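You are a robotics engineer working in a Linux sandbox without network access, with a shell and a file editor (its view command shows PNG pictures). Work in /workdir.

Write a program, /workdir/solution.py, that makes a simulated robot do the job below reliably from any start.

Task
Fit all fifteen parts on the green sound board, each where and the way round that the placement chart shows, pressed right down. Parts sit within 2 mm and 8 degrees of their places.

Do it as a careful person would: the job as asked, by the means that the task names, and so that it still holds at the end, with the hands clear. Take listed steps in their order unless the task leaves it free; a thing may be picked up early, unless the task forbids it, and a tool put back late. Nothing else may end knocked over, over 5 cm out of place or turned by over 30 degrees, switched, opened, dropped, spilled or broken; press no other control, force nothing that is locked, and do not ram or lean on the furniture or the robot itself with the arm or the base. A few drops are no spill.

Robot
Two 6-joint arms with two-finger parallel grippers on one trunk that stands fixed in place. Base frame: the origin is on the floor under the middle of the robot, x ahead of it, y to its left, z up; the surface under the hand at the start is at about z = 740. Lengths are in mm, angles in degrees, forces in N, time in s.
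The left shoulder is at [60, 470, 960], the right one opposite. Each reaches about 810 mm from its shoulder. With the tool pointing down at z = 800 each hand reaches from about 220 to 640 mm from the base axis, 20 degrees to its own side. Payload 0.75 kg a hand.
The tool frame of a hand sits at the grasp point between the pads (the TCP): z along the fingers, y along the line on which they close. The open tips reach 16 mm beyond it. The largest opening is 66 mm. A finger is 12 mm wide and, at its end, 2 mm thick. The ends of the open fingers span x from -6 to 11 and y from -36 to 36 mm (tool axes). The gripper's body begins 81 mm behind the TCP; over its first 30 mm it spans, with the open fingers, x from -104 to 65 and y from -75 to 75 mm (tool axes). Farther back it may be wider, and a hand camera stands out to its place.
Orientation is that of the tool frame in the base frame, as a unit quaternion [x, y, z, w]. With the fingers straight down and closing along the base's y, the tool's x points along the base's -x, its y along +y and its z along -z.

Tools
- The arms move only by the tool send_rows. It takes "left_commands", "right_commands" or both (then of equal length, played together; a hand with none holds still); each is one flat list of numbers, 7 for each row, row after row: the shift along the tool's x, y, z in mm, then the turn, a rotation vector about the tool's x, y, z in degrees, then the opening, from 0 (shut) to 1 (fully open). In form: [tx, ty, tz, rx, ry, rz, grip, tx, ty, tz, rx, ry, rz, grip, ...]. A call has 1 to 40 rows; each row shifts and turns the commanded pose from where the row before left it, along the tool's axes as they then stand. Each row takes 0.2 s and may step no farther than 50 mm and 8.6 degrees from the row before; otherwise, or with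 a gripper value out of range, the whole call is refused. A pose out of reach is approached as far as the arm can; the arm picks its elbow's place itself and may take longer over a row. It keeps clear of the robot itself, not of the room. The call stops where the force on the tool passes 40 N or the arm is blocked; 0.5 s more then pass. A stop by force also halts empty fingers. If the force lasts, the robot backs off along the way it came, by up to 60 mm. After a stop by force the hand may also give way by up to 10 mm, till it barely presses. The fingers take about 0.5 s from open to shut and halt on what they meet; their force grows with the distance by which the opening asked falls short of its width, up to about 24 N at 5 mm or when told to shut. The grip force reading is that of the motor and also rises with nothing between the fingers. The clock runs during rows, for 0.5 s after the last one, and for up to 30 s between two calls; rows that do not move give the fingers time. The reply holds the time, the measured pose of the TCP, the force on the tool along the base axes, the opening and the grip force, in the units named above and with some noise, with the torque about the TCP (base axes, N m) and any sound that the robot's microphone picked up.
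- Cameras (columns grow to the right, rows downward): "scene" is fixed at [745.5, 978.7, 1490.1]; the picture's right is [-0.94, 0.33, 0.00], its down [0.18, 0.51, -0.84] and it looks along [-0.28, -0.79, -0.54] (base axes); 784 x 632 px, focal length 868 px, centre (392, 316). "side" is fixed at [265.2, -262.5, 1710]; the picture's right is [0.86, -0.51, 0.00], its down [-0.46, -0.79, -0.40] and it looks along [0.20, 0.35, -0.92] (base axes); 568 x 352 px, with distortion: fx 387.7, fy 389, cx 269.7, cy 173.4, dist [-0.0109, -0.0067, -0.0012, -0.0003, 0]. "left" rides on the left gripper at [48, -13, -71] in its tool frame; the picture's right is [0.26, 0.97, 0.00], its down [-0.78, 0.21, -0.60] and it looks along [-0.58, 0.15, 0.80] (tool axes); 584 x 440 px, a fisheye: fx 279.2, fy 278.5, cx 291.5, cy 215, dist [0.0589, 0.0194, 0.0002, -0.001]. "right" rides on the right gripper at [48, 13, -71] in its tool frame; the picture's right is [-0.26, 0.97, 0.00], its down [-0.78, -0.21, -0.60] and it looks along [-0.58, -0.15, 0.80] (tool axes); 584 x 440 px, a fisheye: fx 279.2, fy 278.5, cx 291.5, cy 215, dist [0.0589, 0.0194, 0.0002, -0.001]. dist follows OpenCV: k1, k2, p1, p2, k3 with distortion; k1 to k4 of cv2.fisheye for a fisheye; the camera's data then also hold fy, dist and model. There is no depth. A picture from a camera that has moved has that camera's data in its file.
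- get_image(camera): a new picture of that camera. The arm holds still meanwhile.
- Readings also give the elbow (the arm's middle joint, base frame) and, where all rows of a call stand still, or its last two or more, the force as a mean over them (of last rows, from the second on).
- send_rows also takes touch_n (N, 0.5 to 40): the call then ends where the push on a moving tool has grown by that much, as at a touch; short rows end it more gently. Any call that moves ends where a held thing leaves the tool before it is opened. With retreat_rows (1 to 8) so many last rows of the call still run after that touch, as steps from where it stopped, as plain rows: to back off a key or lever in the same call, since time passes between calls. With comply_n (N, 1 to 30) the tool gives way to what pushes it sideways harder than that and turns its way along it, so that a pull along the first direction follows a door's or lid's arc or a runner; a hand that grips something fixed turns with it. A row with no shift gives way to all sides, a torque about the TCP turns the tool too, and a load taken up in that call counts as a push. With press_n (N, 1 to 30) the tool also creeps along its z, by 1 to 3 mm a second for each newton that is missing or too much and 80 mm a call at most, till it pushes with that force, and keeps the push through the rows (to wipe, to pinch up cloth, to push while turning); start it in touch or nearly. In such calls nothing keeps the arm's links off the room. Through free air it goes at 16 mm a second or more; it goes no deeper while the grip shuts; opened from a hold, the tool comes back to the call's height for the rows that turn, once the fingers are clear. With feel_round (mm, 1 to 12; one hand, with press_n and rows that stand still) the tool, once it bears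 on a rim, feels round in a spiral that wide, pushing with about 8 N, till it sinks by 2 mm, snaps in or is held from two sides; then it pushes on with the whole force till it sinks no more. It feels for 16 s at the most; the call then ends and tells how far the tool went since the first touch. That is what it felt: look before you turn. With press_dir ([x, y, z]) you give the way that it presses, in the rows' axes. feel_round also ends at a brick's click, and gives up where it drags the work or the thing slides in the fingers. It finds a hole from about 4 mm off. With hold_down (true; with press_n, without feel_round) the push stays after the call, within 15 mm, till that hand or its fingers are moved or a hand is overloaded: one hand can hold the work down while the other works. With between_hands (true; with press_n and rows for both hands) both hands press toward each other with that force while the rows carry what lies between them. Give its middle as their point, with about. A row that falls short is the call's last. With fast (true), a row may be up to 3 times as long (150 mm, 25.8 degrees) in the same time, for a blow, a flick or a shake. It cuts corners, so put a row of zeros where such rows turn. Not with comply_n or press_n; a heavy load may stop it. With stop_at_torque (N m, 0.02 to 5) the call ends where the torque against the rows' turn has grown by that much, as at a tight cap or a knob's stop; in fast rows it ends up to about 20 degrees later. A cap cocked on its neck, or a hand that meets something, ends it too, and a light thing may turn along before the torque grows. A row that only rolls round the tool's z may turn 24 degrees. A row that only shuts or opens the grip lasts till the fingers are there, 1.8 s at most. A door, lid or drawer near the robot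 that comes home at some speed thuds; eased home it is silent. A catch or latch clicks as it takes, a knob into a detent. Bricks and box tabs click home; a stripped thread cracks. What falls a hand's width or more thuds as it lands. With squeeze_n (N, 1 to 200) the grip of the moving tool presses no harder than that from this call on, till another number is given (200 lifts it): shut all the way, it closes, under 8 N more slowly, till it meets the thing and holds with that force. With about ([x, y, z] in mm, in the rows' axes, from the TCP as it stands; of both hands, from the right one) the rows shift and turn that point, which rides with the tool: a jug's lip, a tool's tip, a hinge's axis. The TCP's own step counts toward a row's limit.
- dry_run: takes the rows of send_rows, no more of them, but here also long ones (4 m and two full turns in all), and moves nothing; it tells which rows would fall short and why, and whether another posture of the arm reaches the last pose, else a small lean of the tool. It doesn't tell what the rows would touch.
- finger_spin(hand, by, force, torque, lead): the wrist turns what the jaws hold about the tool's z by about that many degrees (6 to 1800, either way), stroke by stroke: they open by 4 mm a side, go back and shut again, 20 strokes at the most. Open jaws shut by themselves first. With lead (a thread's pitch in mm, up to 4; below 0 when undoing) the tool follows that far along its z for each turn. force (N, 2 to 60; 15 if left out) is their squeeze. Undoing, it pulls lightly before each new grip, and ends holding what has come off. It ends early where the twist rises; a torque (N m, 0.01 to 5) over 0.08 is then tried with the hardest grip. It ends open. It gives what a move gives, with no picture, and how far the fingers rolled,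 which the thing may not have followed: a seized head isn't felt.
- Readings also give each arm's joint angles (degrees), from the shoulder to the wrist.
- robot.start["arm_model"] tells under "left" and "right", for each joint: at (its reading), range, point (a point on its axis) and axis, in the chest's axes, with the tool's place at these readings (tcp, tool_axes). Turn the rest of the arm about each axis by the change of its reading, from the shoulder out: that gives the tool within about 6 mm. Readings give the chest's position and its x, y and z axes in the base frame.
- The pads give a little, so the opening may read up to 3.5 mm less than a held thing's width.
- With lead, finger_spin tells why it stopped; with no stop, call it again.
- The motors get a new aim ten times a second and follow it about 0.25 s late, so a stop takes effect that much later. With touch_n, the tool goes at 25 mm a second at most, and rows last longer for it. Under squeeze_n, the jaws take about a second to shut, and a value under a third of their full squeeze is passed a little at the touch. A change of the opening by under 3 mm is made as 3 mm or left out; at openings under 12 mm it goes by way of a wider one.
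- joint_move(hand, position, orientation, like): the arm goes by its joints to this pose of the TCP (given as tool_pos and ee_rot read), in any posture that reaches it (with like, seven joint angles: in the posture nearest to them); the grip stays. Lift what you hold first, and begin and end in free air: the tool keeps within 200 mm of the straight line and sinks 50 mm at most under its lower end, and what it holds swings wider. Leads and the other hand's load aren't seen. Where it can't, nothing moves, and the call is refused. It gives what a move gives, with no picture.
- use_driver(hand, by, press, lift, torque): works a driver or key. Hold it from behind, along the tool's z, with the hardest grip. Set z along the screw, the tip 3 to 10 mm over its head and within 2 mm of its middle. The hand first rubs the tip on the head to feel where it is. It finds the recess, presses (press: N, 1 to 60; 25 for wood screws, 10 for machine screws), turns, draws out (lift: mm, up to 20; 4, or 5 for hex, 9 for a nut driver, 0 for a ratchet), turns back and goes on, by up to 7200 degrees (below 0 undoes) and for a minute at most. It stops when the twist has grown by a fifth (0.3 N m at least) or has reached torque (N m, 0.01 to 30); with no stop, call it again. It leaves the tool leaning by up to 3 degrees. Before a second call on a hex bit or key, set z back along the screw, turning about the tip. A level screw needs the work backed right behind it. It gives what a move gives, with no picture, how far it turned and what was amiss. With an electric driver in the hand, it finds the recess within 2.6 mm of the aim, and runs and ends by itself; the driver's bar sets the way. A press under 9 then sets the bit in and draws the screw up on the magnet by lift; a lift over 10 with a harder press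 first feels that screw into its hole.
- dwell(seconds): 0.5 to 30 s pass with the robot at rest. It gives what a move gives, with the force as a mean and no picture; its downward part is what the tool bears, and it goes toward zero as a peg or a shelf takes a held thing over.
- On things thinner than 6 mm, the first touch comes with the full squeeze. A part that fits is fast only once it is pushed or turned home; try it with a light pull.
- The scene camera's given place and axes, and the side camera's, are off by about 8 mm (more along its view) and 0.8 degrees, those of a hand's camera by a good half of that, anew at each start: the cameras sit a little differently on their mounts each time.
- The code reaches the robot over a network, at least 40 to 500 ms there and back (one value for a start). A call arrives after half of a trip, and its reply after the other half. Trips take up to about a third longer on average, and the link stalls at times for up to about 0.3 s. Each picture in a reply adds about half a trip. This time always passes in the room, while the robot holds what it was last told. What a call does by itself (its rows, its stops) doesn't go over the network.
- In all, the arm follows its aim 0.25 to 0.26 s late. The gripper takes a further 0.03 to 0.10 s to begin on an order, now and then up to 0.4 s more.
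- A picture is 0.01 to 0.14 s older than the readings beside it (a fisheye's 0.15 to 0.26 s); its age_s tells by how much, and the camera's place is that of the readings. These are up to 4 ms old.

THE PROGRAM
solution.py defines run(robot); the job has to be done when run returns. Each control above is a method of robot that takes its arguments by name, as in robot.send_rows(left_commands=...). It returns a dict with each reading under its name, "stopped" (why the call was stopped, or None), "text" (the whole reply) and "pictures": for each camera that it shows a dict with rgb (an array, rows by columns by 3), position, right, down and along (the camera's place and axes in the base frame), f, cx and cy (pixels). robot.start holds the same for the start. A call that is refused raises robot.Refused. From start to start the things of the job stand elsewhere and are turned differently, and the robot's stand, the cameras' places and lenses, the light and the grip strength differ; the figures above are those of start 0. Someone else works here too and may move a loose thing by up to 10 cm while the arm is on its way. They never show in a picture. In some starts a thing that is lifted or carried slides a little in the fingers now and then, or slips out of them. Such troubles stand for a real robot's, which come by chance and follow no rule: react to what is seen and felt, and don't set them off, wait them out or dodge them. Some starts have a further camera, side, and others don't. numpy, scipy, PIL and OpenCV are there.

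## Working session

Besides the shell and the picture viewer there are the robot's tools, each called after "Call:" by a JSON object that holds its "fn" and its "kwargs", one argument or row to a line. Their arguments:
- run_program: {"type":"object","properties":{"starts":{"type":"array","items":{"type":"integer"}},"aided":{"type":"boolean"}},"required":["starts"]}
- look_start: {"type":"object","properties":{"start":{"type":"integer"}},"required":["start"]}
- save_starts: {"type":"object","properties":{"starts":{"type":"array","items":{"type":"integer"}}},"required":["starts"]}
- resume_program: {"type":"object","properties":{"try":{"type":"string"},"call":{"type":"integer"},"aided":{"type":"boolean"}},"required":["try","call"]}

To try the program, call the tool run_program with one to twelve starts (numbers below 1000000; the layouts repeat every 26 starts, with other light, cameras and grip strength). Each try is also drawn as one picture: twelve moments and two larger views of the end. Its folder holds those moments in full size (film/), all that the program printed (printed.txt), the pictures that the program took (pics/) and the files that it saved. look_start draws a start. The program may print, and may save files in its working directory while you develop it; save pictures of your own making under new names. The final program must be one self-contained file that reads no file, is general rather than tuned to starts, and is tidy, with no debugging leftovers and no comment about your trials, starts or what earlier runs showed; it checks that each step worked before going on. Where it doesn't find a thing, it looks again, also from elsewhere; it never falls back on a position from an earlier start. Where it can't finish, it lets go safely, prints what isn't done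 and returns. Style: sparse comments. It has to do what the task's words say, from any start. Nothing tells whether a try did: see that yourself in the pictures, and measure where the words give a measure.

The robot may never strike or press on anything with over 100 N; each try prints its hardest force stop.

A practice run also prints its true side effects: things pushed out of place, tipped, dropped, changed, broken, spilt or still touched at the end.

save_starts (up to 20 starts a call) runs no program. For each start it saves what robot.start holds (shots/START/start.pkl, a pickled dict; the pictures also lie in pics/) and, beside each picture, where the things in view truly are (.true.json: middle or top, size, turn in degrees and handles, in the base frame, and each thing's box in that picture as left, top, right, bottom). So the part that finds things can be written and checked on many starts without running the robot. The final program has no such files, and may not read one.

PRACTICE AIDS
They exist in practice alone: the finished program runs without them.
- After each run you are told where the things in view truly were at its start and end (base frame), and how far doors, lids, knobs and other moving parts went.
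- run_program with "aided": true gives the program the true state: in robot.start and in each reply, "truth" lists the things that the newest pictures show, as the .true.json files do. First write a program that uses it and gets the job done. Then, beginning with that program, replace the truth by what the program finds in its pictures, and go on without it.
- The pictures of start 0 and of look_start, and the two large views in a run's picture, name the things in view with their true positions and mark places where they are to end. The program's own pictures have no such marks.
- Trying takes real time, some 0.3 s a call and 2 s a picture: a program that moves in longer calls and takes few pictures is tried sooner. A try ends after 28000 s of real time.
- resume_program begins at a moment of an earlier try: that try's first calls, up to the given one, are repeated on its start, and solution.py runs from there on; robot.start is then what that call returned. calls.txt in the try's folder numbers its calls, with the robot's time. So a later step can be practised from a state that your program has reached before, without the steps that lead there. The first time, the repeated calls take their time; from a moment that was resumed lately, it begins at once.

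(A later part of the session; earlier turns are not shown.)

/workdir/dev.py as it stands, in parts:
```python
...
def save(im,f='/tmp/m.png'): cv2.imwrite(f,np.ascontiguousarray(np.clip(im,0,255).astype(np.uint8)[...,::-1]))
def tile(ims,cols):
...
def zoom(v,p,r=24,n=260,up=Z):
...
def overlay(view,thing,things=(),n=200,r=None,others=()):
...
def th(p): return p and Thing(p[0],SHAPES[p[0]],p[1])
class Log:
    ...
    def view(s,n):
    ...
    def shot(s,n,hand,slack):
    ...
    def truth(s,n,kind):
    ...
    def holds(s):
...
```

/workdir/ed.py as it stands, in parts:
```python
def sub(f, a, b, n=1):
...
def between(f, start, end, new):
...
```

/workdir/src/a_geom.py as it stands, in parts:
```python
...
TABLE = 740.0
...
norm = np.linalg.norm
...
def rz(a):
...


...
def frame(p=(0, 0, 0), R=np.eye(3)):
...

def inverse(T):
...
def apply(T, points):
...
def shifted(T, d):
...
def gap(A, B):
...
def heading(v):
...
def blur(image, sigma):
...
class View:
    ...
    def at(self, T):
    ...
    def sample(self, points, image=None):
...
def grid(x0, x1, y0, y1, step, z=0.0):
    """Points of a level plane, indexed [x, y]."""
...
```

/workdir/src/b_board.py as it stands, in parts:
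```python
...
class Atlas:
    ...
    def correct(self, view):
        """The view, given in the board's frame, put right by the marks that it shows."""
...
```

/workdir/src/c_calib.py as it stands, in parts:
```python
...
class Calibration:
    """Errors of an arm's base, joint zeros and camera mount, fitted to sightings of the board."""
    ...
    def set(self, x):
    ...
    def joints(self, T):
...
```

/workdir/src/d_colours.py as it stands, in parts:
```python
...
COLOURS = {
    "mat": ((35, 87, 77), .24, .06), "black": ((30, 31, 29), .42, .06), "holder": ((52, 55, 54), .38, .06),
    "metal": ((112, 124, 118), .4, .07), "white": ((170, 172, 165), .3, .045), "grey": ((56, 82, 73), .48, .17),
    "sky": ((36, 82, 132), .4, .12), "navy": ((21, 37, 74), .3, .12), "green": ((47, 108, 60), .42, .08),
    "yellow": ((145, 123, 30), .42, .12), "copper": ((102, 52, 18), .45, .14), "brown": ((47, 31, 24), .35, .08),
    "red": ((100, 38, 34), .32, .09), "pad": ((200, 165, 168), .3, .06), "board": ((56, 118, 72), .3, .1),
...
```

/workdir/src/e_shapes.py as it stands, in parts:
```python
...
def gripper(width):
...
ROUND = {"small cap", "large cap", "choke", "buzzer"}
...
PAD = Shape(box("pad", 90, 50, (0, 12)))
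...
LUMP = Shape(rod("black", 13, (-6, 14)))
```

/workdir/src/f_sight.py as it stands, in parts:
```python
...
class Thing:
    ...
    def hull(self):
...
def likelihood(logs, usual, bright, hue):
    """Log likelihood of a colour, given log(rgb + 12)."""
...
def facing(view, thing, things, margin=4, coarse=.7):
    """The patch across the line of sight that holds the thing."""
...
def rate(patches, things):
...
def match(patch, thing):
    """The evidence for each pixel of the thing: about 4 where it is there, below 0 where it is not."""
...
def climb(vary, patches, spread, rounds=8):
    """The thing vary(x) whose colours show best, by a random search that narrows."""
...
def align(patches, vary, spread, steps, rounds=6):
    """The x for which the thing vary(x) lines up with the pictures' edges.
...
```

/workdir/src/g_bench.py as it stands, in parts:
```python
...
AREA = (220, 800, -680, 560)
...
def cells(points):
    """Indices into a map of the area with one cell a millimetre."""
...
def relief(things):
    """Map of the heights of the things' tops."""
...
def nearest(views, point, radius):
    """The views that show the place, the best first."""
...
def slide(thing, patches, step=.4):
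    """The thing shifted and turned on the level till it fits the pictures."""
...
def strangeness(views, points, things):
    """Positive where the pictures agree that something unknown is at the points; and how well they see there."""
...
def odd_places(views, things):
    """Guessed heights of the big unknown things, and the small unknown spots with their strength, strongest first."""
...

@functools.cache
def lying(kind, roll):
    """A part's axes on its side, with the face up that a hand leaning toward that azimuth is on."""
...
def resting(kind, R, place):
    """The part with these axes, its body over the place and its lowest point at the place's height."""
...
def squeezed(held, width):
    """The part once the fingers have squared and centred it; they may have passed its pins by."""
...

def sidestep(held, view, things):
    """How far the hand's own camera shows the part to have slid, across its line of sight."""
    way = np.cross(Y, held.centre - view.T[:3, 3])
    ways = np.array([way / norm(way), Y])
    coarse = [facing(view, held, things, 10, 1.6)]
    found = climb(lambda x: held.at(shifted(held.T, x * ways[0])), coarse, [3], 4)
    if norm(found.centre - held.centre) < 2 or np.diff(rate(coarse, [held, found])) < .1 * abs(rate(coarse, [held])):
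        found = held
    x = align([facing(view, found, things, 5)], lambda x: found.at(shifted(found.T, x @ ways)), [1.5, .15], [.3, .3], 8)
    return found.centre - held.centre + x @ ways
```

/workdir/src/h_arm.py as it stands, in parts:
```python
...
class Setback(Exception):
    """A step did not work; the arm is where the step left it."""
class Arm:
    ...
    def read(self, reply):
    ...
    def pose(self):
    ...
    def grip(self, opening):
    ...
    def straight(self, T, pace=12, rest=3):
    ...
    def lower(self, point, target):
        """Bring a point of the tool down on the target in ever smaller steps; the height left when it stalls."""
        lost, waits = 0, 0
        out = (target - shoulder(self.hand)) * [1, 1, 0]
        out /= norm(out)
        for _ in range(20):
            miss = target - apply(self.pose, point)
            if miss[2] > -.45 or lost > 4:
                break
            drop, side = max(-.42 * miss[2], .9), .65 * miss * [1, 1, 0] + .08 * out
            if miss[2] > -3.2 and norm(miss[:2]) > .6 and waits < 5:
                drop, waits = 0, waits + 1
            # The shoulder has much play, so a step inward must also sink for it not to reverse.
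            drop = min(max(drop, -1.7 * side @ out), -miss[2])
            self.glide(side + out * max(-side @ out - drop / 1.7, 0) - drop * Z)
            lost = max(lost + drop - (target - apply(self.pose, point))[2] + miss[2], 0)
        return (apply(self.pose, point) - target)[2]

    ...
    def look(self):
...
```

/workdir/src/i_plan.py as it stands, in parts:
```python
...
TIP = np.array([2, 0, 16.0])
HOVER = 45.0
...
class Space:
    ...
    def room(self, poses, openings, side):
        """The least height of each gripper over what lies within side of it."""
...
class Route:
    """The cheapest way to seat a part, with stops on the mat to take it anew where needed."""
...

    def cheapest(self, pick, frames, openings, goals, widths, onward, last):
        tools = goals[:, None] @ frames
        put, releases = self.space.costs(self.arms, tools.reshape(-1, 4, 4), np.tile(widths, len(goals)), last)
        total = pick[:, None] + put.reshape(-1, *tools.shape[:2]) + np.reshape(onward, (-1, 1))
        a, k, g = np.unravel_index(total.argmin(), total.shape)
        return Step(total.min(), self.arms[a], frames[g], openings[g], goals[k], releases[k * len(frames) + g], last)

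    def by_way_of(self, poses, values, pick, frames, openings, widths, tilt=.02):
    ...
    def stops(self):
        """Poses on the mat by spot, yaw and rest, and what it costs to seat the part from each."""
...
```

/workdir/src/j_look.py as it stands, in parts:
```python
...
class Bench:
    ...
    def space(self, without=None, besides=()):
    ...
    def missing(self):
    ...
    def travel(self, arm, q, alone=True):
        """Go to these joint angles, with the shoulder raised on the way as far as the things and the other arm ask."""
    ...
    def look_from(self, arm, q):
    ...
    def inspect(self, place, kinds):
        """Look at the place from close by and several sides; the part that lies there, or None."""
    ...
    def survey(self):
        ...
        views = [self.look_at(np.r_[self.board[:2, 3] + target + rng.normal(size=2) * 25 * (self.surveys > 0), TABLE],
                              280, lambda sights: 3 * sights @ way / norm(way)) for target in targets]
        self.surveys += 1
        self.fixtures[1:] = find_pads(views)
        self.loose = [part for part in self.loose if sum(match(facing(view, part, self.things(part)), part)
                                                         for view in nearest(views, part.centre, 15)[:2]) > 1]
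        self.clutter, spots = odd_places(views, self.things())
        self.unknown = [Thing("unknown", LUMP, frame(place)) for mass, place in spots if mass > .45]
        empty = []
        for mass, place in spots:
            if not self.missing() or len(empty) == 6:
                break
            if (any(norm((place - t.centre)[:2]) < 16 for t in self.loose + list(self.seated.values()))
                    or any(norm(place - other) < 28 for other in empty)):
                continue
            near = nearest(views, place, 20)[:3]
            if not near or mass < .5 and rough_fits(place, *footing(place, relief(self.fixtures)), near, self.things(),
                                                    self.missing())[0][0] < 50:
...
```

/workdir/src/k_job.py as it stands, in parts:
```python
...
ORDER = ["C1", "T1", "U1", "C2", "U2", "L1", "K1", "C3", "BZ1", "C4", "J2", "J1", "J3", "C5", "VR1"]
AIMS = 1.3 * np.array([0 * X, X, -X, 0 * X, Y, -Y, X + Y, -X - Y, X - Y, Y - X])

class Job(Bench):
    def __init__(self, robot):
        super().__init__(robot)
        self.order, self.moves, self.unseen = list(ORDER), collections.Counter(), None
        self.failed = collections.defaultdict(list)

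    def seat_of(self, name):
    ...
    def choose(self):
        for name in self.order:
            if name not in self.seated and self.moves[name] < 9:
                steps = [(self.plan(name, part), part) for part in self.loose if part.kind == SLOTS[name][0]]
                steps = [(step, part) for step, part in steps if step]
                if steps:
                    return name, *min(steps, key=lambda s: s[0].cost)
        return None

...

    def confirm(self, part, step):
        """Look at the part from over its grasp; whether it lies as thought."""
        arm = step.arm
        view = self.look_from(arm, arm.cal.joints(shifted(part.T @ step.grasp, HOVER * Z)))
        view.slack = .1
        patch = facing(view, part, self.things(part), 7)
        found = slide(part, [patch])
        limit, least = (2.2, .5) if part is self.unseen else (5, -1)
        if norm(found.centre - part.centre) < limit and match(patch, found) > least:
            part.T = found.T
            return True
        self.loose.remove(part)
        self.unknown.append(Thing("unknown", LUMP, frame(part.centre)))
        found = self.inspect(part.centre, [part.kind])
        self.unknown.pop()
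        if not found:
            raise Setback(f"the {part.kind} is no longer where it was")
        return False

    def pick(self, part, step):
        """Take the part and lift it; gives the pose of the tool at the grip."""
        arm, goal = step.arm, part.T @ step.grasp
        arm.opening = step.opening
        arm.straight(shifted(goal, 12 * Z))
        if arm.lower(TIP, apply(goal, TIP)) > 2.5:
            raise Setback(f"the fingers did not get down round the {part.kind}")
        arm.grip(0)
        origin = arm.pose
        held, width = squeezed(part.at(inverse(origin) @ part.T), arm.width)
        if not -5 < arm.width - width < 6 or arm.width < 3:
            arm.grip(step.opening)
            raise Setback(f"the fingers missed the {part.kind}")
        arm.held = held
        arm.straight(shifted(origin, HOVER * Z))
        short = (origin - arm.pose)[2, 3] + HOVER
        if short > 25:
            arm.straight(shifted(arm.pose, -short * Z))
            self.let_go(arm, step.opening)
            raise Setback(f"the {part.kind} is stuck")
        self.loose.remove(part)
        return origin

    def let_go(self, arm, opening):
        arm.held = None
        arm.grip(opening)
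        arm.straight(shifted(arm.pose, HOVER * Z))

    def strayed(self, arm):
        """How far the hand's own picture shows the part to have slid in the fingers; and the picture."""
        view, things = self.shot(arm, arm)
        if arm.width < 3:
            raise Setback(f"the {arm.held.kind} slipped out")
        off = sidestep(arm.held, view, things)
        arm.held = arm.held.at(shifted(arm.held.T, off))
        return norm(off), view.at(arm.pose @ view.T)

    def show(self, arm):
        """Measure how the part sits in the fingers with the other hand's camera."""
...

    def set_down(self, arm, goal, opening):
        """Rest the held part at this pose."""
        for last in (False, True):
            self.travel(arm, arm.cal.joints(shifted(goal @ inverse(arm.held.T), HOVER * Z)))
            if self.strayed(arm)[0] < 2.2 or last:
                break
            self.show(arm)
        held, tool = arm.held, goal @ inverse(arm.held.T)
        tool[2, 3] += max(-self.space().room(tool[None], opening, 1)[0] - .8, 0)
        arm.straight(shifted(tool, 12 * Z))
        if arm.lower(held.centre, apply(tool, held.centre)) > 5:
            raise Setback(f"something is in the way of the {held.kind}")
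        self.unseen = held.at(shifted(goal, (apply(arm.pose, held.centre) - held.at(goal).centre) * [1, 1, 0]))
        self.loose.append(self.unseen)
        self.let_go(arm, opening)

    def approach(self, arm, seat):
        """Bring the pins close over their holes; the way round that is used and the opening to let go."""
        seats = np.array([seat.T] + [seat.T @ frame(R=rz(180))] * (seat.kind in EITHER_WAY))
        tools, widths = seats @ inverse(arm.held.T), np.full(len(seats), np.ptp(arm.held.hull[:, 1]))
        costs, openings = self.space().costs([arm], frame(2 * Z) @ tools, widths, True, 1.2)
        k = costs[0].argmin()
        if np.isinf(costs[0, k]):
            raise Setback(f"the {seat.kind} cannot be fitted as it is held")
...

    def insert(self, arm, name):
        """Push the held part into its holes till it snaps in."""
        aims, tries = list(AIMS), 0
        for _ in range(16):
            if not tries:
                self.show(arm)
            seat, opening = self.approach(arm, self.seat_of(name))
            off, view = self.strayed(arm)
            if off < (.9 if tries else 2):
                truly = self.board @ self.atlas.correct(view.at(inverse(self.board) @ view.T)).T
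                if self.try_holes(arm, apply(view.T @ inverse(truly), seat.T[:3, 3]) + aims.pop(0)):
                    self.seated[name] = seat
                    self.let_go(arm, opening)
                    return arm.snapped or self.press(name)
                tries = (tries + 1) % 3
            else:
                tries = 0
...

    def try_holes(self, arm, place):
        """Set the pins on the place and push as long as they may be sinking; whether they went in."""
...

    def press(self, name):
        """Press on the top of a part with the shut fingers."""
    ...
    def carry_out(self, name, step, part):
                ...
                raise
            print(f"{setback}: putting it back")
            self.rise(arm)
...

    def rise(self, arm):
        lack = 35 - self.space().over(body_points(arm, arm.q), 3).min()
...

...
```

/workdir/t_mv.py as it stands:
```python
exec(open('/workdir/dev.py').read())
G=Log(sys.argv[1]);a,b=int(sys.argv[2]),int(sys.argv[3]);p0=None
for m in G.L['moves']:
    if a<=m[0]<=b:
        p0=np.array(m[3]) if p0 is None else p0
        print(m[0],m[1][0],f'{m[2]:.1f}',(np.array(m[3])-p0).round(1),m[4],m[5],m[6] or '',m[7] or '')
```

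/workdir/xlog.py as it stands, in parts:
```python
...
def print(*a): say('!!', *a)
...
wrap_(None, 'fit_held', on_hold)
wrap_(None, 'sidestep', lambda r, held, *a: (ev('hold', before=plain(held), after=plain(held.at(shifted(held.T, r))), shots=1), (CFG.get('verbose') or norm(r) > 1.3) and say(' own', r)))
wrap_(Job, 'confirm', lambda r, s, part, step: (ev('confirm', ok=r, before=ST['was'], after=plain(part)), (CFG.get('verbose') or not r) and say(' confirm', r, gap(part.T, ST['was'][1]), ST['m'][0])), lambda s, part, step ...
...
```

```bash
cd /workdir && export OMP_NUM_THREADS=1
cat > t_voice.py <<'E'
exec(open('dev.py').read())
ims=[]
for s in (6,3,17,8):
    G=Log(f'030_start{s}');ns=sorted(G.V);k=[i for i,n in enumerate(ns) if G.V[n]['things']][0];sv=ns[k:k+8]
    views=[G.view(n) for n in sv]
    p=[c for n in sv for c,t in G.truth(n,'voice module')][0]
    things=[t for t in G.things(ns[k+9]) if t.kind in('holder','pad')]
    clutter,spots=odd_places(views,things)
    print(s,p,[(round(float(m),2),i) for i,(m,q) in enumerate(spots) if norm((q-p)[:2])<22],len(spots),clutter[cells(p)])
    for v in nearest(views,p,20)[:2]: ims.append(zoom(v,p,r=60,n=220))
    pts=grid(p[0]-60,p[0]+60,p[1]-60,p[1]+60,2);pts[...,2]=758
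    o,w=strangeness(views,pts,things);ims.append(cv2.resize(np.dstack([np.clip(o*80,0,255),np.clip(w*60,0,255),np.clip(-o*40,0,255)]),(220,220),interpolation=0))
save(tile(ims,6))
E
python t_voice.py
```

```text
6 [ 592.25 -341.4   762.  ] [] 36 740.0
3 [ 591.57 -232.77  762.  ] [] 40 740.0
17 [ 583.83 -327.85  762.  ] [] 40 740.0
8 [ 513.21 -243.99  762.  ] [(0.29, 30)] 40 740.0
```

View /tmp/m.png

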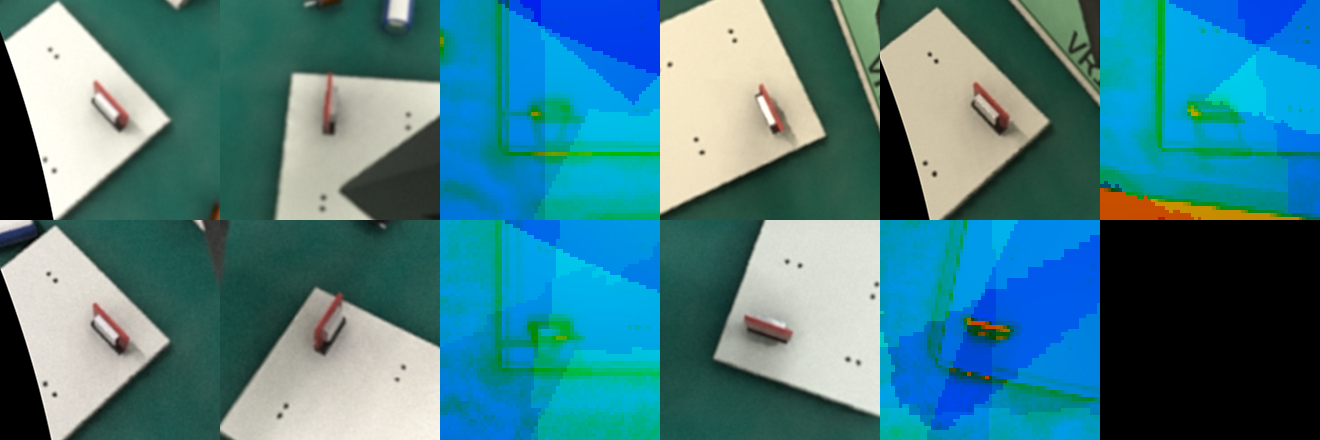

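```bash
cd /workdir && export OMP_NUM_THREADS=1 && cat t_hold.py | head -20; python - <<'E'
exec(open('dev.py').read())
ims=[]
for run,lo,hi in (('030_start3',685,697),('030_start17',335,345),('030_start17',612,626)):
    G=Log(run)
    for e,ns,hand in G.holds():
        if lo<=e['n']<=hi:
            for n in ns:
                v,things=G.shot(n,hand,0);ims.append(overlay(v,th(e['after']),n=300,r=26,others=[th(e['before'])]))
save(tile(ims,4))
E
```

```text
exec(open('/workdir/dev.py').read())
G=Log(sys.argv[1]);want=list(map(int,sys.argv[2:]));ims=[];seen=set()
for e,ns,hand in G.holds():
    if e['n'] not in want or (e['n'] in seen): continue
    seen.add(e['n'])
    for n in ns:
        v,things=G.shot(n,hand,.6);ims.append(overlay(v,th(e['after']),n=250,r=24,others=things[:1]))
        tr=G.truth(n,e['after'][0]);T=G.V[n]['tools'][hand]
        if tr: print(n,[(apply(inverse(T),p)-th(e['after']).centre).round(1) for p,t in tr],tr[0][1]['tilt'],face(th(e['after']).at(T@e['after'][1])) if 0 else '')
save(tile(ims,4))
```

View /tmp/m.png

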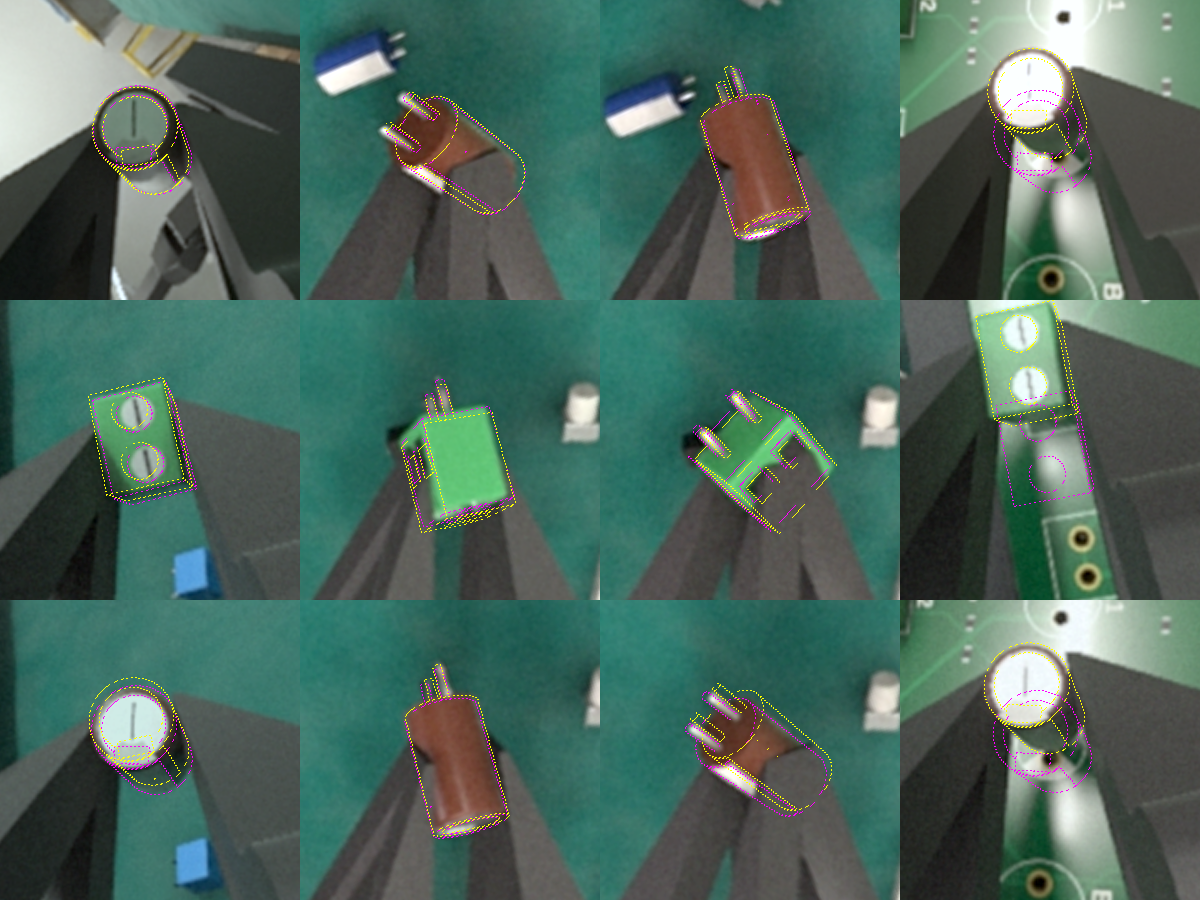

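```bash
cd /workdir && export OMP_NUM_THREADS=1 && grep -E " show| own|FIT|via|push|!!" runs/030_start2/log.txt | cut -c1-110 | head -60; cat > t_side.py <<'E'
exec(open('dev.py').read())
res=[]
for s in (3,17,6,21,2):
    G=Log(f'030_start{s}');last=None;cnt=collections.Counter()
    for e,ns,hand in G.holds():
        if e['shots']==3: last=th(e['after']);continue
        n=ns[0];T=G.V[n]['tools'][hand]
        if last is None or last.kind!=e['after'][0] or norm(last.T-e['before'][1])>1e-6 or cnt[last.kind]>0: continue
        cnt[last.kind]+=1
        v,things=G.shot(n,hand,0);way=np.cross(Y,last.centre-v.T[:3,3]);ways=np.array([way/norm(way),Y]);out=[]
        for d in (0,-2,2,-4,4,-6,6):
            f=last.at(shifted(last.T,d*ways[0]))
            x=align([facing(v,f,things,7)],lambda x:f.at(shifted(f.T,x@ways)),[3,.15],[.4,.3],8);out.append(d+x[0])
        print(s,n,last.kind,np.round(out,1))
E
python t_side.py
```

```text
[175 16m] U2 FIT right cost 0.0 lean 45 open 33 at [ 117. -198.    8.] tilt 0 roll -162 yaw 0
[192 17m]  show [ 0.4  0.3 -0.8 -0.3  0.1  0.3]
[195 18m]  own [-0.  -0.4 -0. ]
[208 18m]  push SNAP -0.1 0.7 1.1 1.8 > 6.2 xy [-0.4, -0.8] q2 54
[210 18m] U1 via right cost 4.1 lean 23 open 31 at [ -99. -134.   -7.] tilt 105 roll 180 yaw -59
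[223 19m]  own [0.2 0.1 0.1]
[233 19m] U1 via left cost 2.0 lean 52 open 31 at [-163.  102.    3.] tilt 180 roll -90 yaw -90
[242 20m] U1 via left cost 2.1 lean 45 open 31 at [-165.  102.    3.] tilt 180 roll -173 yaw -88
[257 21m]  own [-4.4 -0.1 -2.3]
[264 21m]  show [ 3.9 -0.   3.5 -1.   1.7 -0.3]
[266 22m]  own [-14.5   0.   -7.4]
[277 22m] U1 FIT left cost 0.0 lean 38 open 31 at [-160.  103.   -7.] tilt 90 roll -0 yaw -150
[287 23m] U1 FIT left cost 0.0 lean 38 open 31 at [-157.  104.   -7.] tilt 90 roll -0 yaw -151
[306 24m]  show [-0.5 -0.3  3.6  2.9  2.7 -0.3]
[310 25m]  own [ 0.5 -0.2  0.3]
[331 25m]  push SNAP -1.4 -1.4 -1.3 -0.3 -0.1 0.2 1.4 6.2 > 7.4 xy [-2.3, 1.2] q2 54
[333 26m] J2 via left cost 6.6 lean 0 open 23 at [ 44. 335.  -8.] tilt 90 roll -180 yaw -23
[347 26m]  own [-0.5  0.  -0.3]
[359 27m] J2 via left cost 4.6 lean 45 open 23 at [-162.  103.   -8.] tilt 90 roll 180 yaw -135
[377 27m]  own [-0.2 -0.  -0.1]
[387 28m] J2 via right cost 2.4 lean 45 open 23 at [-164.  101.   -2.] tilt 180 roll -90 yaw 90
[400 28m]  own [-0.5 -0.4 -0.2]
[409 29m] J2 FIT left cost 0.2 lean 52 open 23 at [-164.   99.   -8.] tilt 90 roll -0 yaw 90
[433 30m]  show [-2.3  0.3  0.4  0.4 -2.6 -0.1]
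[436 30m]  own [-0.  -0.1 -0. ]
[449 31m]  push SNAP -0.5 0.4 1.1 1.2 2.4 > 7.5 xy [-0.3, 0.3] q2 53
[451 31m] J1 via left cost 3.1 lean 38 open 23 at [-202.  -21.   -9.] tilt 90 roll 90 yaw 42
[462 31m]  own [-1.1 -0.1 -0.6]
[471 32m] J1 FIT right cost 0.6 lean 45 open 23 at [-163.  165.   -9.] tilt 90 roll 90 yaw -105
[492 33m]  show [-0.5  0.8 -2.  -0.9  1.5 -1.3]
[495 33m]  own [ 0.2 -0.1  0.1]
[510 34m]  push SNAP 0.0 0.1 0.4 0.3 0.3 0.8 2.7 > 6.3 xy [0.2, -1.5] q2 63
[512 34m] C3 via left cost 4.3 lean 40 open 36 at [115.  86.  -7.] tilt 90 roll 88 yaw -118
[532 35m]  own [-3.  -0.6 -1.5]
[539 36m]  show [ 0.1 -0.1  1.8 -1.6 28.3 -4.4]
[542 36m]  own [-0.1 -0.2 -0.1]
[551 36m] C3 FIT right cost 0.2 lean 45 open 20 at [-165.  104.   -7.] tilt 90 roll 88 yaw -75
[572 38m]  show [ -4.4   0.7   2.5   6.9   1.7 -10. ]
[575 38m]  own [ 0.3 -0.2  0.2]
[590 38m]  push no -0.6 -0.5 1.0 0.9 1.0 1.0 1.0 1.0 > 1.0 xy [0.2, -1.3] q2 55
[594 39m]  own [ 0.1 -0.2  0. ]
[606 39m]  push no -0.3 0.2 0.1 0.0 > 0.2 xy [-0.8, 1.4] q2 55
[610 39m]  own [ 0.  -0.1  0. ]
[620 40m]  push no 0.1 -0.0 0.0 -0.1 > 0.1 xy [-0.0, 0.7] q2 55
[628 40m]  show [-0.8  0.8 -0.5 -3.4 -3.   1.1]
[631 41m]  own [-0.   0.1 -0. ]
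[643 41m]  push no -0.8 -0.8 -0.9 -1.0 > -0.8 xy [0.4, 0.9] q2 56
[647 41m]  own [0. 0. 0.]
[658 41m]  push no -1.1 -0.9 -0.9 -1.1 > -0.9 xy [0.0, 0.2] q2 56
[662 42m]  own [-0.   0.1 -0. ]
[680 42m]  push SNAP -0.8 -1.0 -0.7 -0.3 3.2 > 5.9 xy [0.3, -0.9] q2 56
[682 42m] C1 via left cost 4.5 lean 38 open 25 at [-88. 327.  -5.] tilt 90 roll 91 yaw 118
[696 43m]  own [-0.1  0.1 -0.1]
[704 43m] C1 via right cost 2.5 lean 45 open 27 at [-165.  102.    4.] tilt 180 roll -90 yaw 105
[719 44m]  own [-1.1  0.7 -0.7]
[728 45m] C1 FIT right cost 0.3 lean 45 open 27 at [-133. -162.   -5.] tilt 90 roll 30 yaw 120
[747 46m]  show [-0.1  0.5  0.5 -1.2 -0.5 -0.2]
[751 46m]  own [-0.1  0.  -0. ]
[763 47m]  push SNAP -0.9 0.2 1.0 1.2 1.2 3.3 > 6.3 xy [-1.3, -1.5] q2 61
[765 47m] T1 via right cost 3.3 lean 18 open 29 at [ -23. -315.   -6.] tilt 90 roll 0 yaw 55
3 424 amplifier [-1.1 -2.3  1.8 -4.7  4.9 -6.8  4.9]
3 538 terminal [ 0.4 -2.7  0.7 -3.2  5.  -5.8  6.1]
3 601 jack [-0.2 -2.8  0.9 -2.8  5.5 -5.4  5.6]
3 694 small cap [ 0.4 -1.   0.4 -2.9  3.9 -6.3  6.7]
17 251 amplifier [ 0.1 -2.3  2.5 -3.6  4.9 -6.6  5. ]
17 342 terminal [ 0.  -0.5  2.  -4.   5.  -5.4  6.5]
17 583 jack [ 0.  -2.   2.3 -3.9  5.4 -4.9  5.4]
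17 623 small cap [ 0.  -1.5  0.1 -2.6  2.8 -6.5  6.1]
6 210 buzzer [-0.  -0.   0.  -4.1  4.  -4.9  4.5]
6 304 amplifier [ 0.4 -1.7  2.9 -3.4  2.9 -5.9  6. ]
6 398 terminal [ 0.   0.   0.  -5.3  5.3 -5.8  6.7]
6 680 jack [ 0.3 -2.6  2.8 -3.1  3.1 -6.1  3.7]
21 214 voice module [-0.2 -3.1  2.6 -3.2  3.2 -6.   6. ]
21 381 amplifier [ 0.3 -2.   2.6 -3.   5.1 -6.7  5.1]
21 464 terminal [ 0.2 -0.6  2.3 -3.9  3.8 -5.2  6.3]
21 700 jack [ 0.1 -2.9  1.4 -5.1  4.  -6.2  4.1]
2 195 voice module [-0.  -2.   2.8 -3.3  3.1 -6.5  6.3]
2 266 amplifier [-0.1 -2.   3.  -3.   3.2 -6.3  4.9]
2 436 terminal [-0.  -2.   2.6 -2.9  4.3 -4.5  6.1]
2 495 jack [ 0.2 -2.5  0.2 -4.6  4.1 -5.8  4.7]
2 542 small cap [-0.1 -0.1  1.  -3.2  3.2 -5.7  5. ]
2 751 large cap [-0.1 -1.9  0.1 -2.3  1.9 -6.6  6.8]
```

```bash
cd /workdir && export OMP_NUM_THREADS=1 && cat > t_conf.py <<'E'
exec(open('dev.py').read())
for run in sys.argv[1:]:
    G=Log(run);prev=None
    for i,e in enumerate(G.E):
        if e['what']=='inspect': prev=e
        if e['what']=='confirm' and not e['ok'] and prev['part']:
            a,b=th(e['before']),th(prev['part']);n=sorted(k for k in G.V if k<=e['n']);step=[x for x in G.E[:i] if x['what']=='step'][-1]
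            n=[k for k in n if k>step['n']][0];v=G.view(n);v.slack=.1;things=[t for t in G.things(n) if norm(t.centre-a.centre)>1]
            p=facing(v,a,things,7);f=slide(a,[p])
            print(run[-7:],e['n'],a.kind,'up',a.T[2,2].round(1),'true',(b.centre-a.centre).round(1),gap(b.T,a.T)[3:].round(),'slide',(f.centre-a.centre)[:2].round(1),'match',round(float(match(p,f)),1))
E
python t_conf.py 030_start2 030_start6 030_start21 030_start17 030_start25 030_start8; grep -c -E " via " runs/030_start{2,6,21,17,3}/log.txt; grep -B3 -A6 "did not get down" runs/030_start21/log.txt | cut -c1-160;  grep -B6 -A1 "did not get down" runs/030_start3/log.txt | cut -c1-160
```

```text
_start2 242 amplifier up -1.0 true [-2.1  0.1  0. ] [-0.  0.  2.] slide [-2.3 -0.5] match 3.4
_start2 287 amplifier up 0.0 true [3.2 1.1 0. ] [-0. -0. -1.] slide [2.2 0.6] match 3.5
_start2 797 transformer up 0.0 true [-2.7  0.4  0. ] [-0.  0.  0.] slide [-2.5  2.1] match 2.7
_start6 737 small cap up -0.0 true [ 0.6  3.9 -0. ] [11. -1. -1.] slide [-0.1  0. ] match -0.4
start25 293 film cap up 1.0 true [4.8 0.8 0. ] [ -0.  -0. 177.] slide [ 0.9 -1.5] match 0.5
start25 632 voice module up -0.1 true [ 2.3  1.3 -0. ] [ 0.  0. -0.] slide [2.3 0.8] match 5.0
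_start8 323 terminal up 1.0 true [-2.  -1.8  7. ] [ 0.  0. -2.] slide [-0.3  1.6] match -1.4
_start8 429 terminal up 1.0 true [ 10.7   4.8 -13.6] [ 73. -65. -65.] slide [-2.7 -0.8] match -0.0
runs/030_start2/log.txt:11
runs/030_start6/log.txt:4
runs/030_start21/log.txt:6
runs/030_start17/log.txt:4
runs/030_start3/log.txt:7
[276 22m] U1 via left cost 4.2 lean 23 open 31 at [-229.   84.   -7.] tilt 105 roll 180 yaw 180
[279 22m]  confirm True [-1.4  0.7  0.  -0.  -0.   1.9] 0.9
[282 22m]  lower [ 1.5 -3.7  9.4]
[282 22m] !! the fingers did not get down round the amplifier
[307 24m] inspect [-249.  -46.   -8.] ('transformer', 'tilt 90 roll 0 yaw 110') (28640, 10919, 'transformer', 3) [3.5, 3.0, 3.8]
[307 24m] survey {} 3 []
[307 24m] U1 via left cost 4.3 lean 30 open 31 at [-230.   84.   -7.] tilt 105 roll 180 yaw -178
[309 24m]  confirm True [ 1.8 -0.4  0.  -0.   0.  -0.9] 1.8
[313 24m]  lower [-2.5  3.2  0.3]
[315 24m]  picked width 22.9 24.4 off [-1.9  4.9  0.  -0.5 -0.5  0.2]
[312 25m] C5 FIT right cost 0.2 lean 45 open 16 at [-43. -67.   5.] tilt 0 roll 164 yaw 12
[320 26m] inspect [-43. -67.   5.] ('film cap', 'tilt 0 roll -178 yaw 12') (18522, 1579, 'film cap', 3) [3.2, 5.2, 3.6]
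[320 26m]  confirm False [0. 0. 0. 0. 0. 0.] -2.1
[320 26m] U2 FIT right cost 0.0 lean 30 open 33 at [  73. -214.    8.] tilt 0 roll 66 yaw -1
[322 26m]  confirm True [-0.2 -0.6  0.   0.  -0.  -0.3] 0.6
[327 26m]  lower [1.9 1.1 3.8]
[327 26m] !! the fingers did not get down round the voice module
[352 28m] inspect [-263. -323.   -8.] None None [3.0, 5.1, 1.6]
```

```bash
cd /workdir && export OMP_NUM_THREADS=1 && python t_mv.py 030_start21 277 284; python t_mv.py 030_start21 308 316;  python t_mv.py 030_start3 321 330; python - <<'E'
exec(open('dev.py').read())
ims=[]
for run,n in (('030_start21',279),('030_start21',309),('030_start3',322)):
    G=Log(run);e=[e for e in G.E if e['what']=='confirm' and e['n']==n][0];st=[x for x in G.E if x['what']=='step' and x['n']<n][-1]
    a=th(e['after']);T=a.T@st['grasp'];C=Calibration(st['hand']);C.set(G.L['cal'][st['hand']])
    print(run,G.V[n]['q'],C.joints(T),T[:3,3],G.truth(n,a.kind)[0][0]-a.centre,st['opening'])
    ims.append(overlay(G.view(n),a,n=300,r=40,others=[Thing('hand',gripper(st['opening']),T)]));ims.append(cv2.resize(G.view(n).rgb,(400,300)))
save(tile(ims,4))
E
sed -n '/^LOW/,+3p' src/a_geom.py
```

```text
277 r 873.8 [0. 0. 0.] [5.4, 0.0, 1.6] 31.0  
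278 l 878.0 [ -83.1  545.3 -271.8] [-4.1, 4.8, 2.3] 66.0  
280 l 880.8 [ -82.7  540.7 -296.3] [2.0, -0.9, 1.9] 31.0  
281 l 882.2 [ -82.3  539.4 -297.9] [-1.3, 0.2, 6.6] 31.2  
282 l 883.5 [ -81.7  537.2 -299.9] [1.9, -3.4, 6.1] 31.4  
283 l 886.1 [ -82.5  540.2 -269.2] [2.5, -3.7, -2.7] 31.0  
284 l 890.6 [ -2.5 942.6  -0.4] [5.3, -0.4, 1.5] 31.0  
308 l 963.9 [0. 0. 0.] [-0.5, 0.8, 1.8] 66.0  
310 l 967.0 [ -2.1  -1.3 -32.8] [-4.6, 4.7, 2.6] 31.0  
311 l 968.3 [ -0.9  -3.8 -35.3] [-3.5, 3.0, 4.6] 31.4  
312 l 969.6 [ -1.6  -4.3 -39. ] [6.4, -10.2, 6.1] 32.0  
313 l 971.0 [ -2.5   4.1 -45.5] [4.6, -5.8, 7.3] 30.7  
314 l 972.5 [ -1.8   5.6 -45.8] [0.2, -2.2, 7.0] 22.9  
315 l 975.2 [-0.1  7.6 -3.5] [0.7, -2.1, -3.2] 22.9  
316 l 983.6 [-6.8  6.3  2.1] [3.8, -2.3, -5.2] 22.9  
321 r 1024.1 [0. 0. 0.] [-5.8, -3.2, 2.3] 65.8  
323 r 1026.4 [  2.4  -1.3 -30.7] [-2.3, -1.7, 3.0] 33.0  
324 r 1027.5 [  2.   -2.1 -36.9] [-3.6, -2.6, 2.3] 33.0  
325 r 1028.7 [  1.9  -0.9 -37.7] [-3.2, -2.4, 2.9] 33.0  
326 r 1029.9 [  1.8   0.3 -38.8] [-0.9, -0.5, 2.1] 33.0  
327 r 1031.0 [  3.2  -0.2 -38.5] [1.2, 1.0, 2.0] 33.0  
328 r 1033.4 [  1.   -2.5 -12.3] [3.2, 2.7, -4.3] 33.0  
329 r 1036.4 [-166.6 -101.9  125.4] [5.6, 2.8, -1.7] 65.8  
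030_start21 [52.03 45.31 75.13 17.1  77.18 42.58] [52.01 49.14 75.7  18.56 71.56 43.02] [292.37  62.02 757.45] [ 4.17 -7.98 -0.16] 31.4
030_start21 [  50.12   47.62   70.68   22.77   83.3  -137.6 ] [  50.25   52.83   70.15   22.49   79.18 -139.73] [292.07  61.67 758.96] [ 1.42 -6.69 -0.16] 31.4
030_start3 [  29.34   39.87   83.65  -27.44   32.81 -132.43] [  29.3    44.87   83.74  -32.49   28.31 -126.77] [ 584.17 -232.96  770.51] [0.67 0.38 0.05] 32.8
LOW = np.array([-170, -100, 26, -150, 6, -173.0])
HIGH = np.array([170, 69, 150, 150, 120, 173.0])
```

View /tmp/m.png

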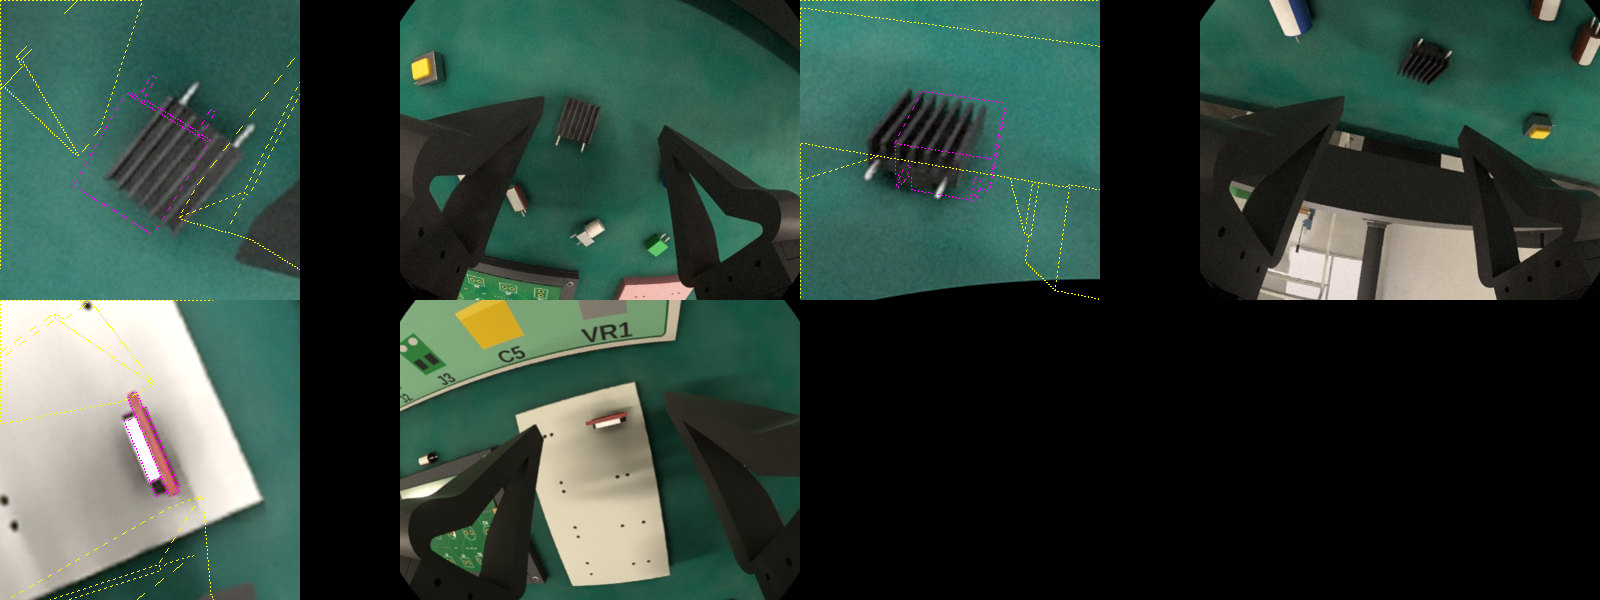

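```bash
cd /workdir && mkdir -p old/c7 && cp src/* old/c7/ && cat ed.py && python - <<'E'
exec(open('/workdir/ed.py').read())
K,G,J,I,H='src/k_job.py','src/g_bench.py','src/j_look.py','src/i_plan.py','src/h_arm.py'
s=open(G).read();open(G,'w').write(s[:s.index('\n\ndef sidestep')])
sub(G,'''@functools.cache
def lying''','''def red_spot(views, things):
    """Where on the pads a thin red board shows best."""
    points, red = grid(*AREA, 2, TABLE + 34), 0
    for view in views:
        logs = np.log(view.sample(points) * view.gains + 12)
        red = red + (likelihood(logs, *COLOURS["red"]) > 2) * view.sample(points, view.free).astype(np.float32)
    red = blur(red * (abs(relief(things)[::2, ::2] - TABLE - PAD.high[2]) < 1), 4)
    return [(1, points[np.unravel_index(red.argmax(), red.shape)] - 16 * Z)] * int(red.max() > .03)


def relocated(part, view, things):
    """The part where one picture shows it, near where it was thought to be, and how well it matches there."""
    wide = facing(view, part, things, 14, 1.6)
    moved = climb(lambda x: part.moved([x[0], x[1], 0, 0, 0, x[2]]), [wide], [3, 3, 4], 6)
    fits = [slide(start, [facing(view, start, things, 5)]) for start in (part, moved)]
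    stays, moves = rate([wide], fits)
    best = fits[int(moves > stays + .06 * abs(stays))]
    return best, match(wide, best)


@functools.cache
def lying''')
sub(J,'''        empty = []
        for mass, place in spots:''','''        empty = []
        for mass, place in red_spot(views, self.things()) * self.missing()["voice module"] + spots:''')
sub(H,'lost > 4:','lost > 6.5:')
sub(I,'''    def cheapest(self''','''    def from_hand(self, arm, fallback):
        """The step that rests what the arm holds on the mat, if need be with the fallback's axes."""
        poses, values = self.stops()
        goals = [(poses[:, :, r], np.fmin(values[..., r], 20)) for r in range(poses.shape[2])]
        spare = np.array([[resting(self.part.kind, rz(yaw) @ fallback, spot).T for yaw in range(0, 360, 15)]
                          for spot in self.spots])
        pick, width = np.array([[0 if a is arm else np.inf] for a in self.arms]), np.ptp(arm.held.hull[:, 1:2], axis=0)
        return min((self.by_way_of(*goal, pick, inverse(arm.held.T)[None], width, width, tilt)
                    for goal, tilt in [(goal, .2) for goal in goals] + [((spare, np.full(spare.shape[:2], 30)), 1)]),
                   key=lambda step: step.cost)

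    def cheapest(self''')
between(K,'    def confirm(self','    def let_go(self','''    def confirm(self, part, step):
        """Look at the part from over its grasp; whether it lies as thought."""
        arm, fresh, self.fresh = step.arm, self.fresh, None
        view = self.look_from(arm, arm.cal.joints(shifted(part.T @ step.grasp, HOVER * Z)))
        view.slack = .1
        found, quality = relocated(part, view, self.things(part))
        near = norm(found.centre - part.centre) < (2.5 if part.kind in ROUND else 5)
        if near and (quality > 1.8 or part is fresh):
            part.T = found.T
            return True
        if part is fresh and quality < 1.8:
            return True
        self.loose.remove(part)
        self.unknown.append(Thing("unknown", LUMP, frame(part.centre)))
        try:
            self.fresh = self.inspect(found.centre if quality > 1.8 else part.centre, [part.kind])
        finally:
            self.unknown.pop()
        if not self.fresh:
            raise Setback(f"the {part.kind} is no longer where it was")
        return False

    def pick(self, part, step):
        """Take the part and lift it; gives the pose of the tool at the grip."""
        arm, goal = step.arm, part.T @ step.grasp
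        arm.opening = step.opening
        arm.straight(shifted(goal, 12 * Z))
        if arm.lower(TIP, apply(goal, TIP)) > 2.5:
            raise Setback(f"the fingers did not get down round the {part.kind}")
        arm.grip(0)
        origin = arm.pose
        held, width = squeezed(part.at(inverse(origin) @ part.T), arm.width)
        if not -5 < arm.width - width < 6 or arm.width < 3:
            arm.grip(step.opening)
            raise Setback(f"the fingers missed the {part.kind}")
        arm.held = held
        arm.straight(shifted(origin, HOVER * Z))
        short = (origin - arm.pose)[2, 3] + HOVER
        if short > 25:
            arm.straight(shifted(arm.pose, -short * Z))
            self.let_go(arm, step.opening)
            raise Setback(f"the {part.kind} is stuck")
        self.loose.remove(part)
        return origin

''')
between(K,'    def strayed(self','    def show(self','')
between(K,'    def set_down(self','    def approach(self','''    def set_down(self, arm, goal, opening):
        """Rest the held part at this pose."""
        held, tool = arm.held, goal @ inverse(arm.held.T)
        tool[2, 3] += max(-self.space().room(tool[None], opening, 1)[0] - .8, 0)
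        self.travel(arm, arm.cal.joints(shifted(tool, HOVER * Z)))
        arm.straight(shifted(tool, 12 * Z))
        if arm.lower(held.centre, apply(tool, held.centre)) > 7:
            raise Setback(f"something is in the way of the {held.kind}")
        self.loose.append(held.at(shifted(goal, (apply(arm.pose, held.centre) - held.at(goal).centre) * [1, 1, 0])))
        self.let_go(arm, opening)

    def lay_aside(self, arm, name, origin):
        """Rest the held part on the mat, if possible so that it can be taken better."""
        self.rise(arm)
        held = arm.held
        part = held.at(frame(R=lying(held.kind, round(heading(held.T[1, :3])) + 90)))
        route = Route(self.arms, self.space(), part, self.seat_of(name).T)
        step = route.spots and route.from_hand(arm, (origin @ held.T)[:3, :3])
        if not step or np.isinf(step.cost):
            raise Setback(f"there is no place to rest the {held.kind}")
        self.set_down(arm, step.goal, step.release)

''')
between(K,'    def insert(self','    def try_holes(self','''    def insert(self, arm, name):
        """Push the held part into its holes till it snaps in."""
        for number, aim in enumerate(AIMS):
            if number % 3 == 0:
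                self.show(arm)
            seat, opening = self.approach(arm, self.seat_of(name))
            view = arm.look()
            truly = self.board @ self.atlas.correct(view.at(inverse(self.board) @ view.T)).T
            if self.try_holes(arm, apply(view.T @ inverse(truly), seat.T[:3, 3]) + aim):
                self.seated[name] = seat
                self.let_go(arm, opening)
                return arm.snapped or self.press(name)
            arm.straight(shifted(arm.pose, 36 * Z))
        raise Setback(f"the pins of {name} did not find their holes")

''')
between(K,'''            print(f"{setback}: putting it back")''','    def rise(self','''            print(f"{setback}: laying it aside")
            self.lay_aside(arm, name, origin)

''')
sub(K,'self.order, self.moves, self.unseen =','self.order, self.moves, self.fresh =')
sub(K,'self.moves[name] < 9','self.moves[name] < 14')
sub(K,'AIMS = 1.3 * np.array([0 * X, X, -X, 0 * X, Y, -Y, X + Y, -X - Y, X - Y, Y - X])','AIMS = 1.3 * np.array([0 * X, X, -X, 0 * X, Y, -Y, 0 * X, X + Y, -X - Y, 0 * X, X - Y, Y - X])')
s=open('xlog.py').read();s='\n'.join(l for l in s.split('\n') if "'sidestep'" not in l);open('xlog.py','w').write(s)
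E
export OMP_NUM_THREADS=1; cat > t_conf.py <<'E'
exec(open('dev.py').read())
for run in sys.argv[1:]:
    G=Log(run);out=[]
    for i,e in enumerate(G.E):
        if e['what']=='confirm':
            a=th(e['before']);step=[x for x in G.E[:i] if x['what']=='step'][-1]
            n=[k for k in sorted(G.V) if k>step['n']][0];v=G.view(n);v.slack=.1;things=[t for t in G.things(n) if norm(t.centre-a.centre)>1]
            f,m=relocated(a,v,things);tr=min(G.truth(n,a.kind),key=lambda c:norm(c[0]-a.centre))[0]
            out.append(f"{n} {a.kind[:5]} d{norm(f.centre-a.centre):.1f} e{norm((f.centre-tr)[:2]):.1f} m{m:.1f}")
    print(run,'; '.join(out))
E
time python t_conf.py 030_start2 030_start6 030_start21 030_start17 030_start3; python - <<'E'
exec(open('dev.py').read())
for s in (6,3,17,8,2,21,25):
    G=Log(f'030_start{s}');ns=sorted(G.V);k=[i for i,n in enumerate(ns) if G.V[n]['things']][0];sv=ns[k:k+8]
    views=[G.view(n) for n in sv]
    p=[c for n in sv for c,t in G.truth(n,'voice module')][0]
    things=[t for t in G.things(ns[k+9]) if t.kind in('holder','pad')]
    print(s,[(q-p).round(1) for m,q in red_spot(views,things)])
E
```

```text
def sub(f, a, b, n=1):
    p='/workdir/'+(f if '/' in f or f in ('xlog.py','dev.py','fake.py') else 'src/'+f); s=open(p).read()
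    assert s.count(a)>=1 and (n==0 or s.count(a)==n), (f, a[:60], s.count(a))
    open(p,'w').write(s.replace(a,b))
def between(f, start, end, new):
    p='/workdir/'+(f if f in ('xlog.py','dev.py','fake.py') else 'src/'+f); s=open(p).read()
    i=s.index(start); j=s.index(end,i+1) if end else len(s)
    open(p,'w').write(s[:i]+new+s[j:])
030_start2 177 voice d0.9 e0.9 m1.0; 212 ampli d0.4 e0.8 m5.4; 236 ampli d2.3 e1.1 m3.3; 245 ampli d0.6 e0.7 m2.2; 279 ampli d2.3 e2.4 m3.5; 289 ampli d1.0 e2.3 m3.6; 335 termi d0.7 e2.3 m5.9; 361 termi d0.4 e1.0 m4.9; 390 termi d0.6 e0.6 m1.3; 412 termi d1.3 e1.0 m2.6; 453 jack d0.8 e0.8 m5.0; 474 jack d1.8 e1.7 m3.2; 515 small d0.8 e1.3 m4.7; 554 small d5.1 e1.7 m2.5; 685 large d0.2 e2.0 m5.3; 707 large d0.5 e0.8 m2.6; 730 large d1.2 e0.6 m2.2; 768 trans d0.5 e0.9 m4.1; 791 trans d3.2 e2.6 m2.7
6 [array([ 3.8,  3.4, -4. ])]
3 [array([ 0.4, -5.2, -4. ])]
17 [array([ 2.2,  3.9, -4. ])]
8 [array([-5.2, 24. , -4. ])]
2 [array([ 2.4,  3.4, -4. ])]
21 [array([ 1.4, -1. , -4. ])]
25 [array([13.5, -0.5, -4. ])]Traceback (most recent call last):
  File "<stdin>", line 43, in <module>
  File "<string>", line 6, in between
FileNotFoundError: [Errno 2] No such file or directory: '/workdir/src/src/k_job.py'
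Traceback (most recent call last):
  File "/workdir/t_conf.py", line 8, in <module>
    f,m=relocated(a,v,things);tr=min(G.truth(n,a.kind),key=lambda c:norm(c[0]-a.centre))[0]
                                 ~~~^^^^^^^^^^^^^^^^^^^^^^^^^^^^^^^^^^^^^^^^^^^^^^^^^^^^
ValueError: min() iterable argument is empty

real	0m22.309s
user	0m20.098s
sys	0m1.927s
```

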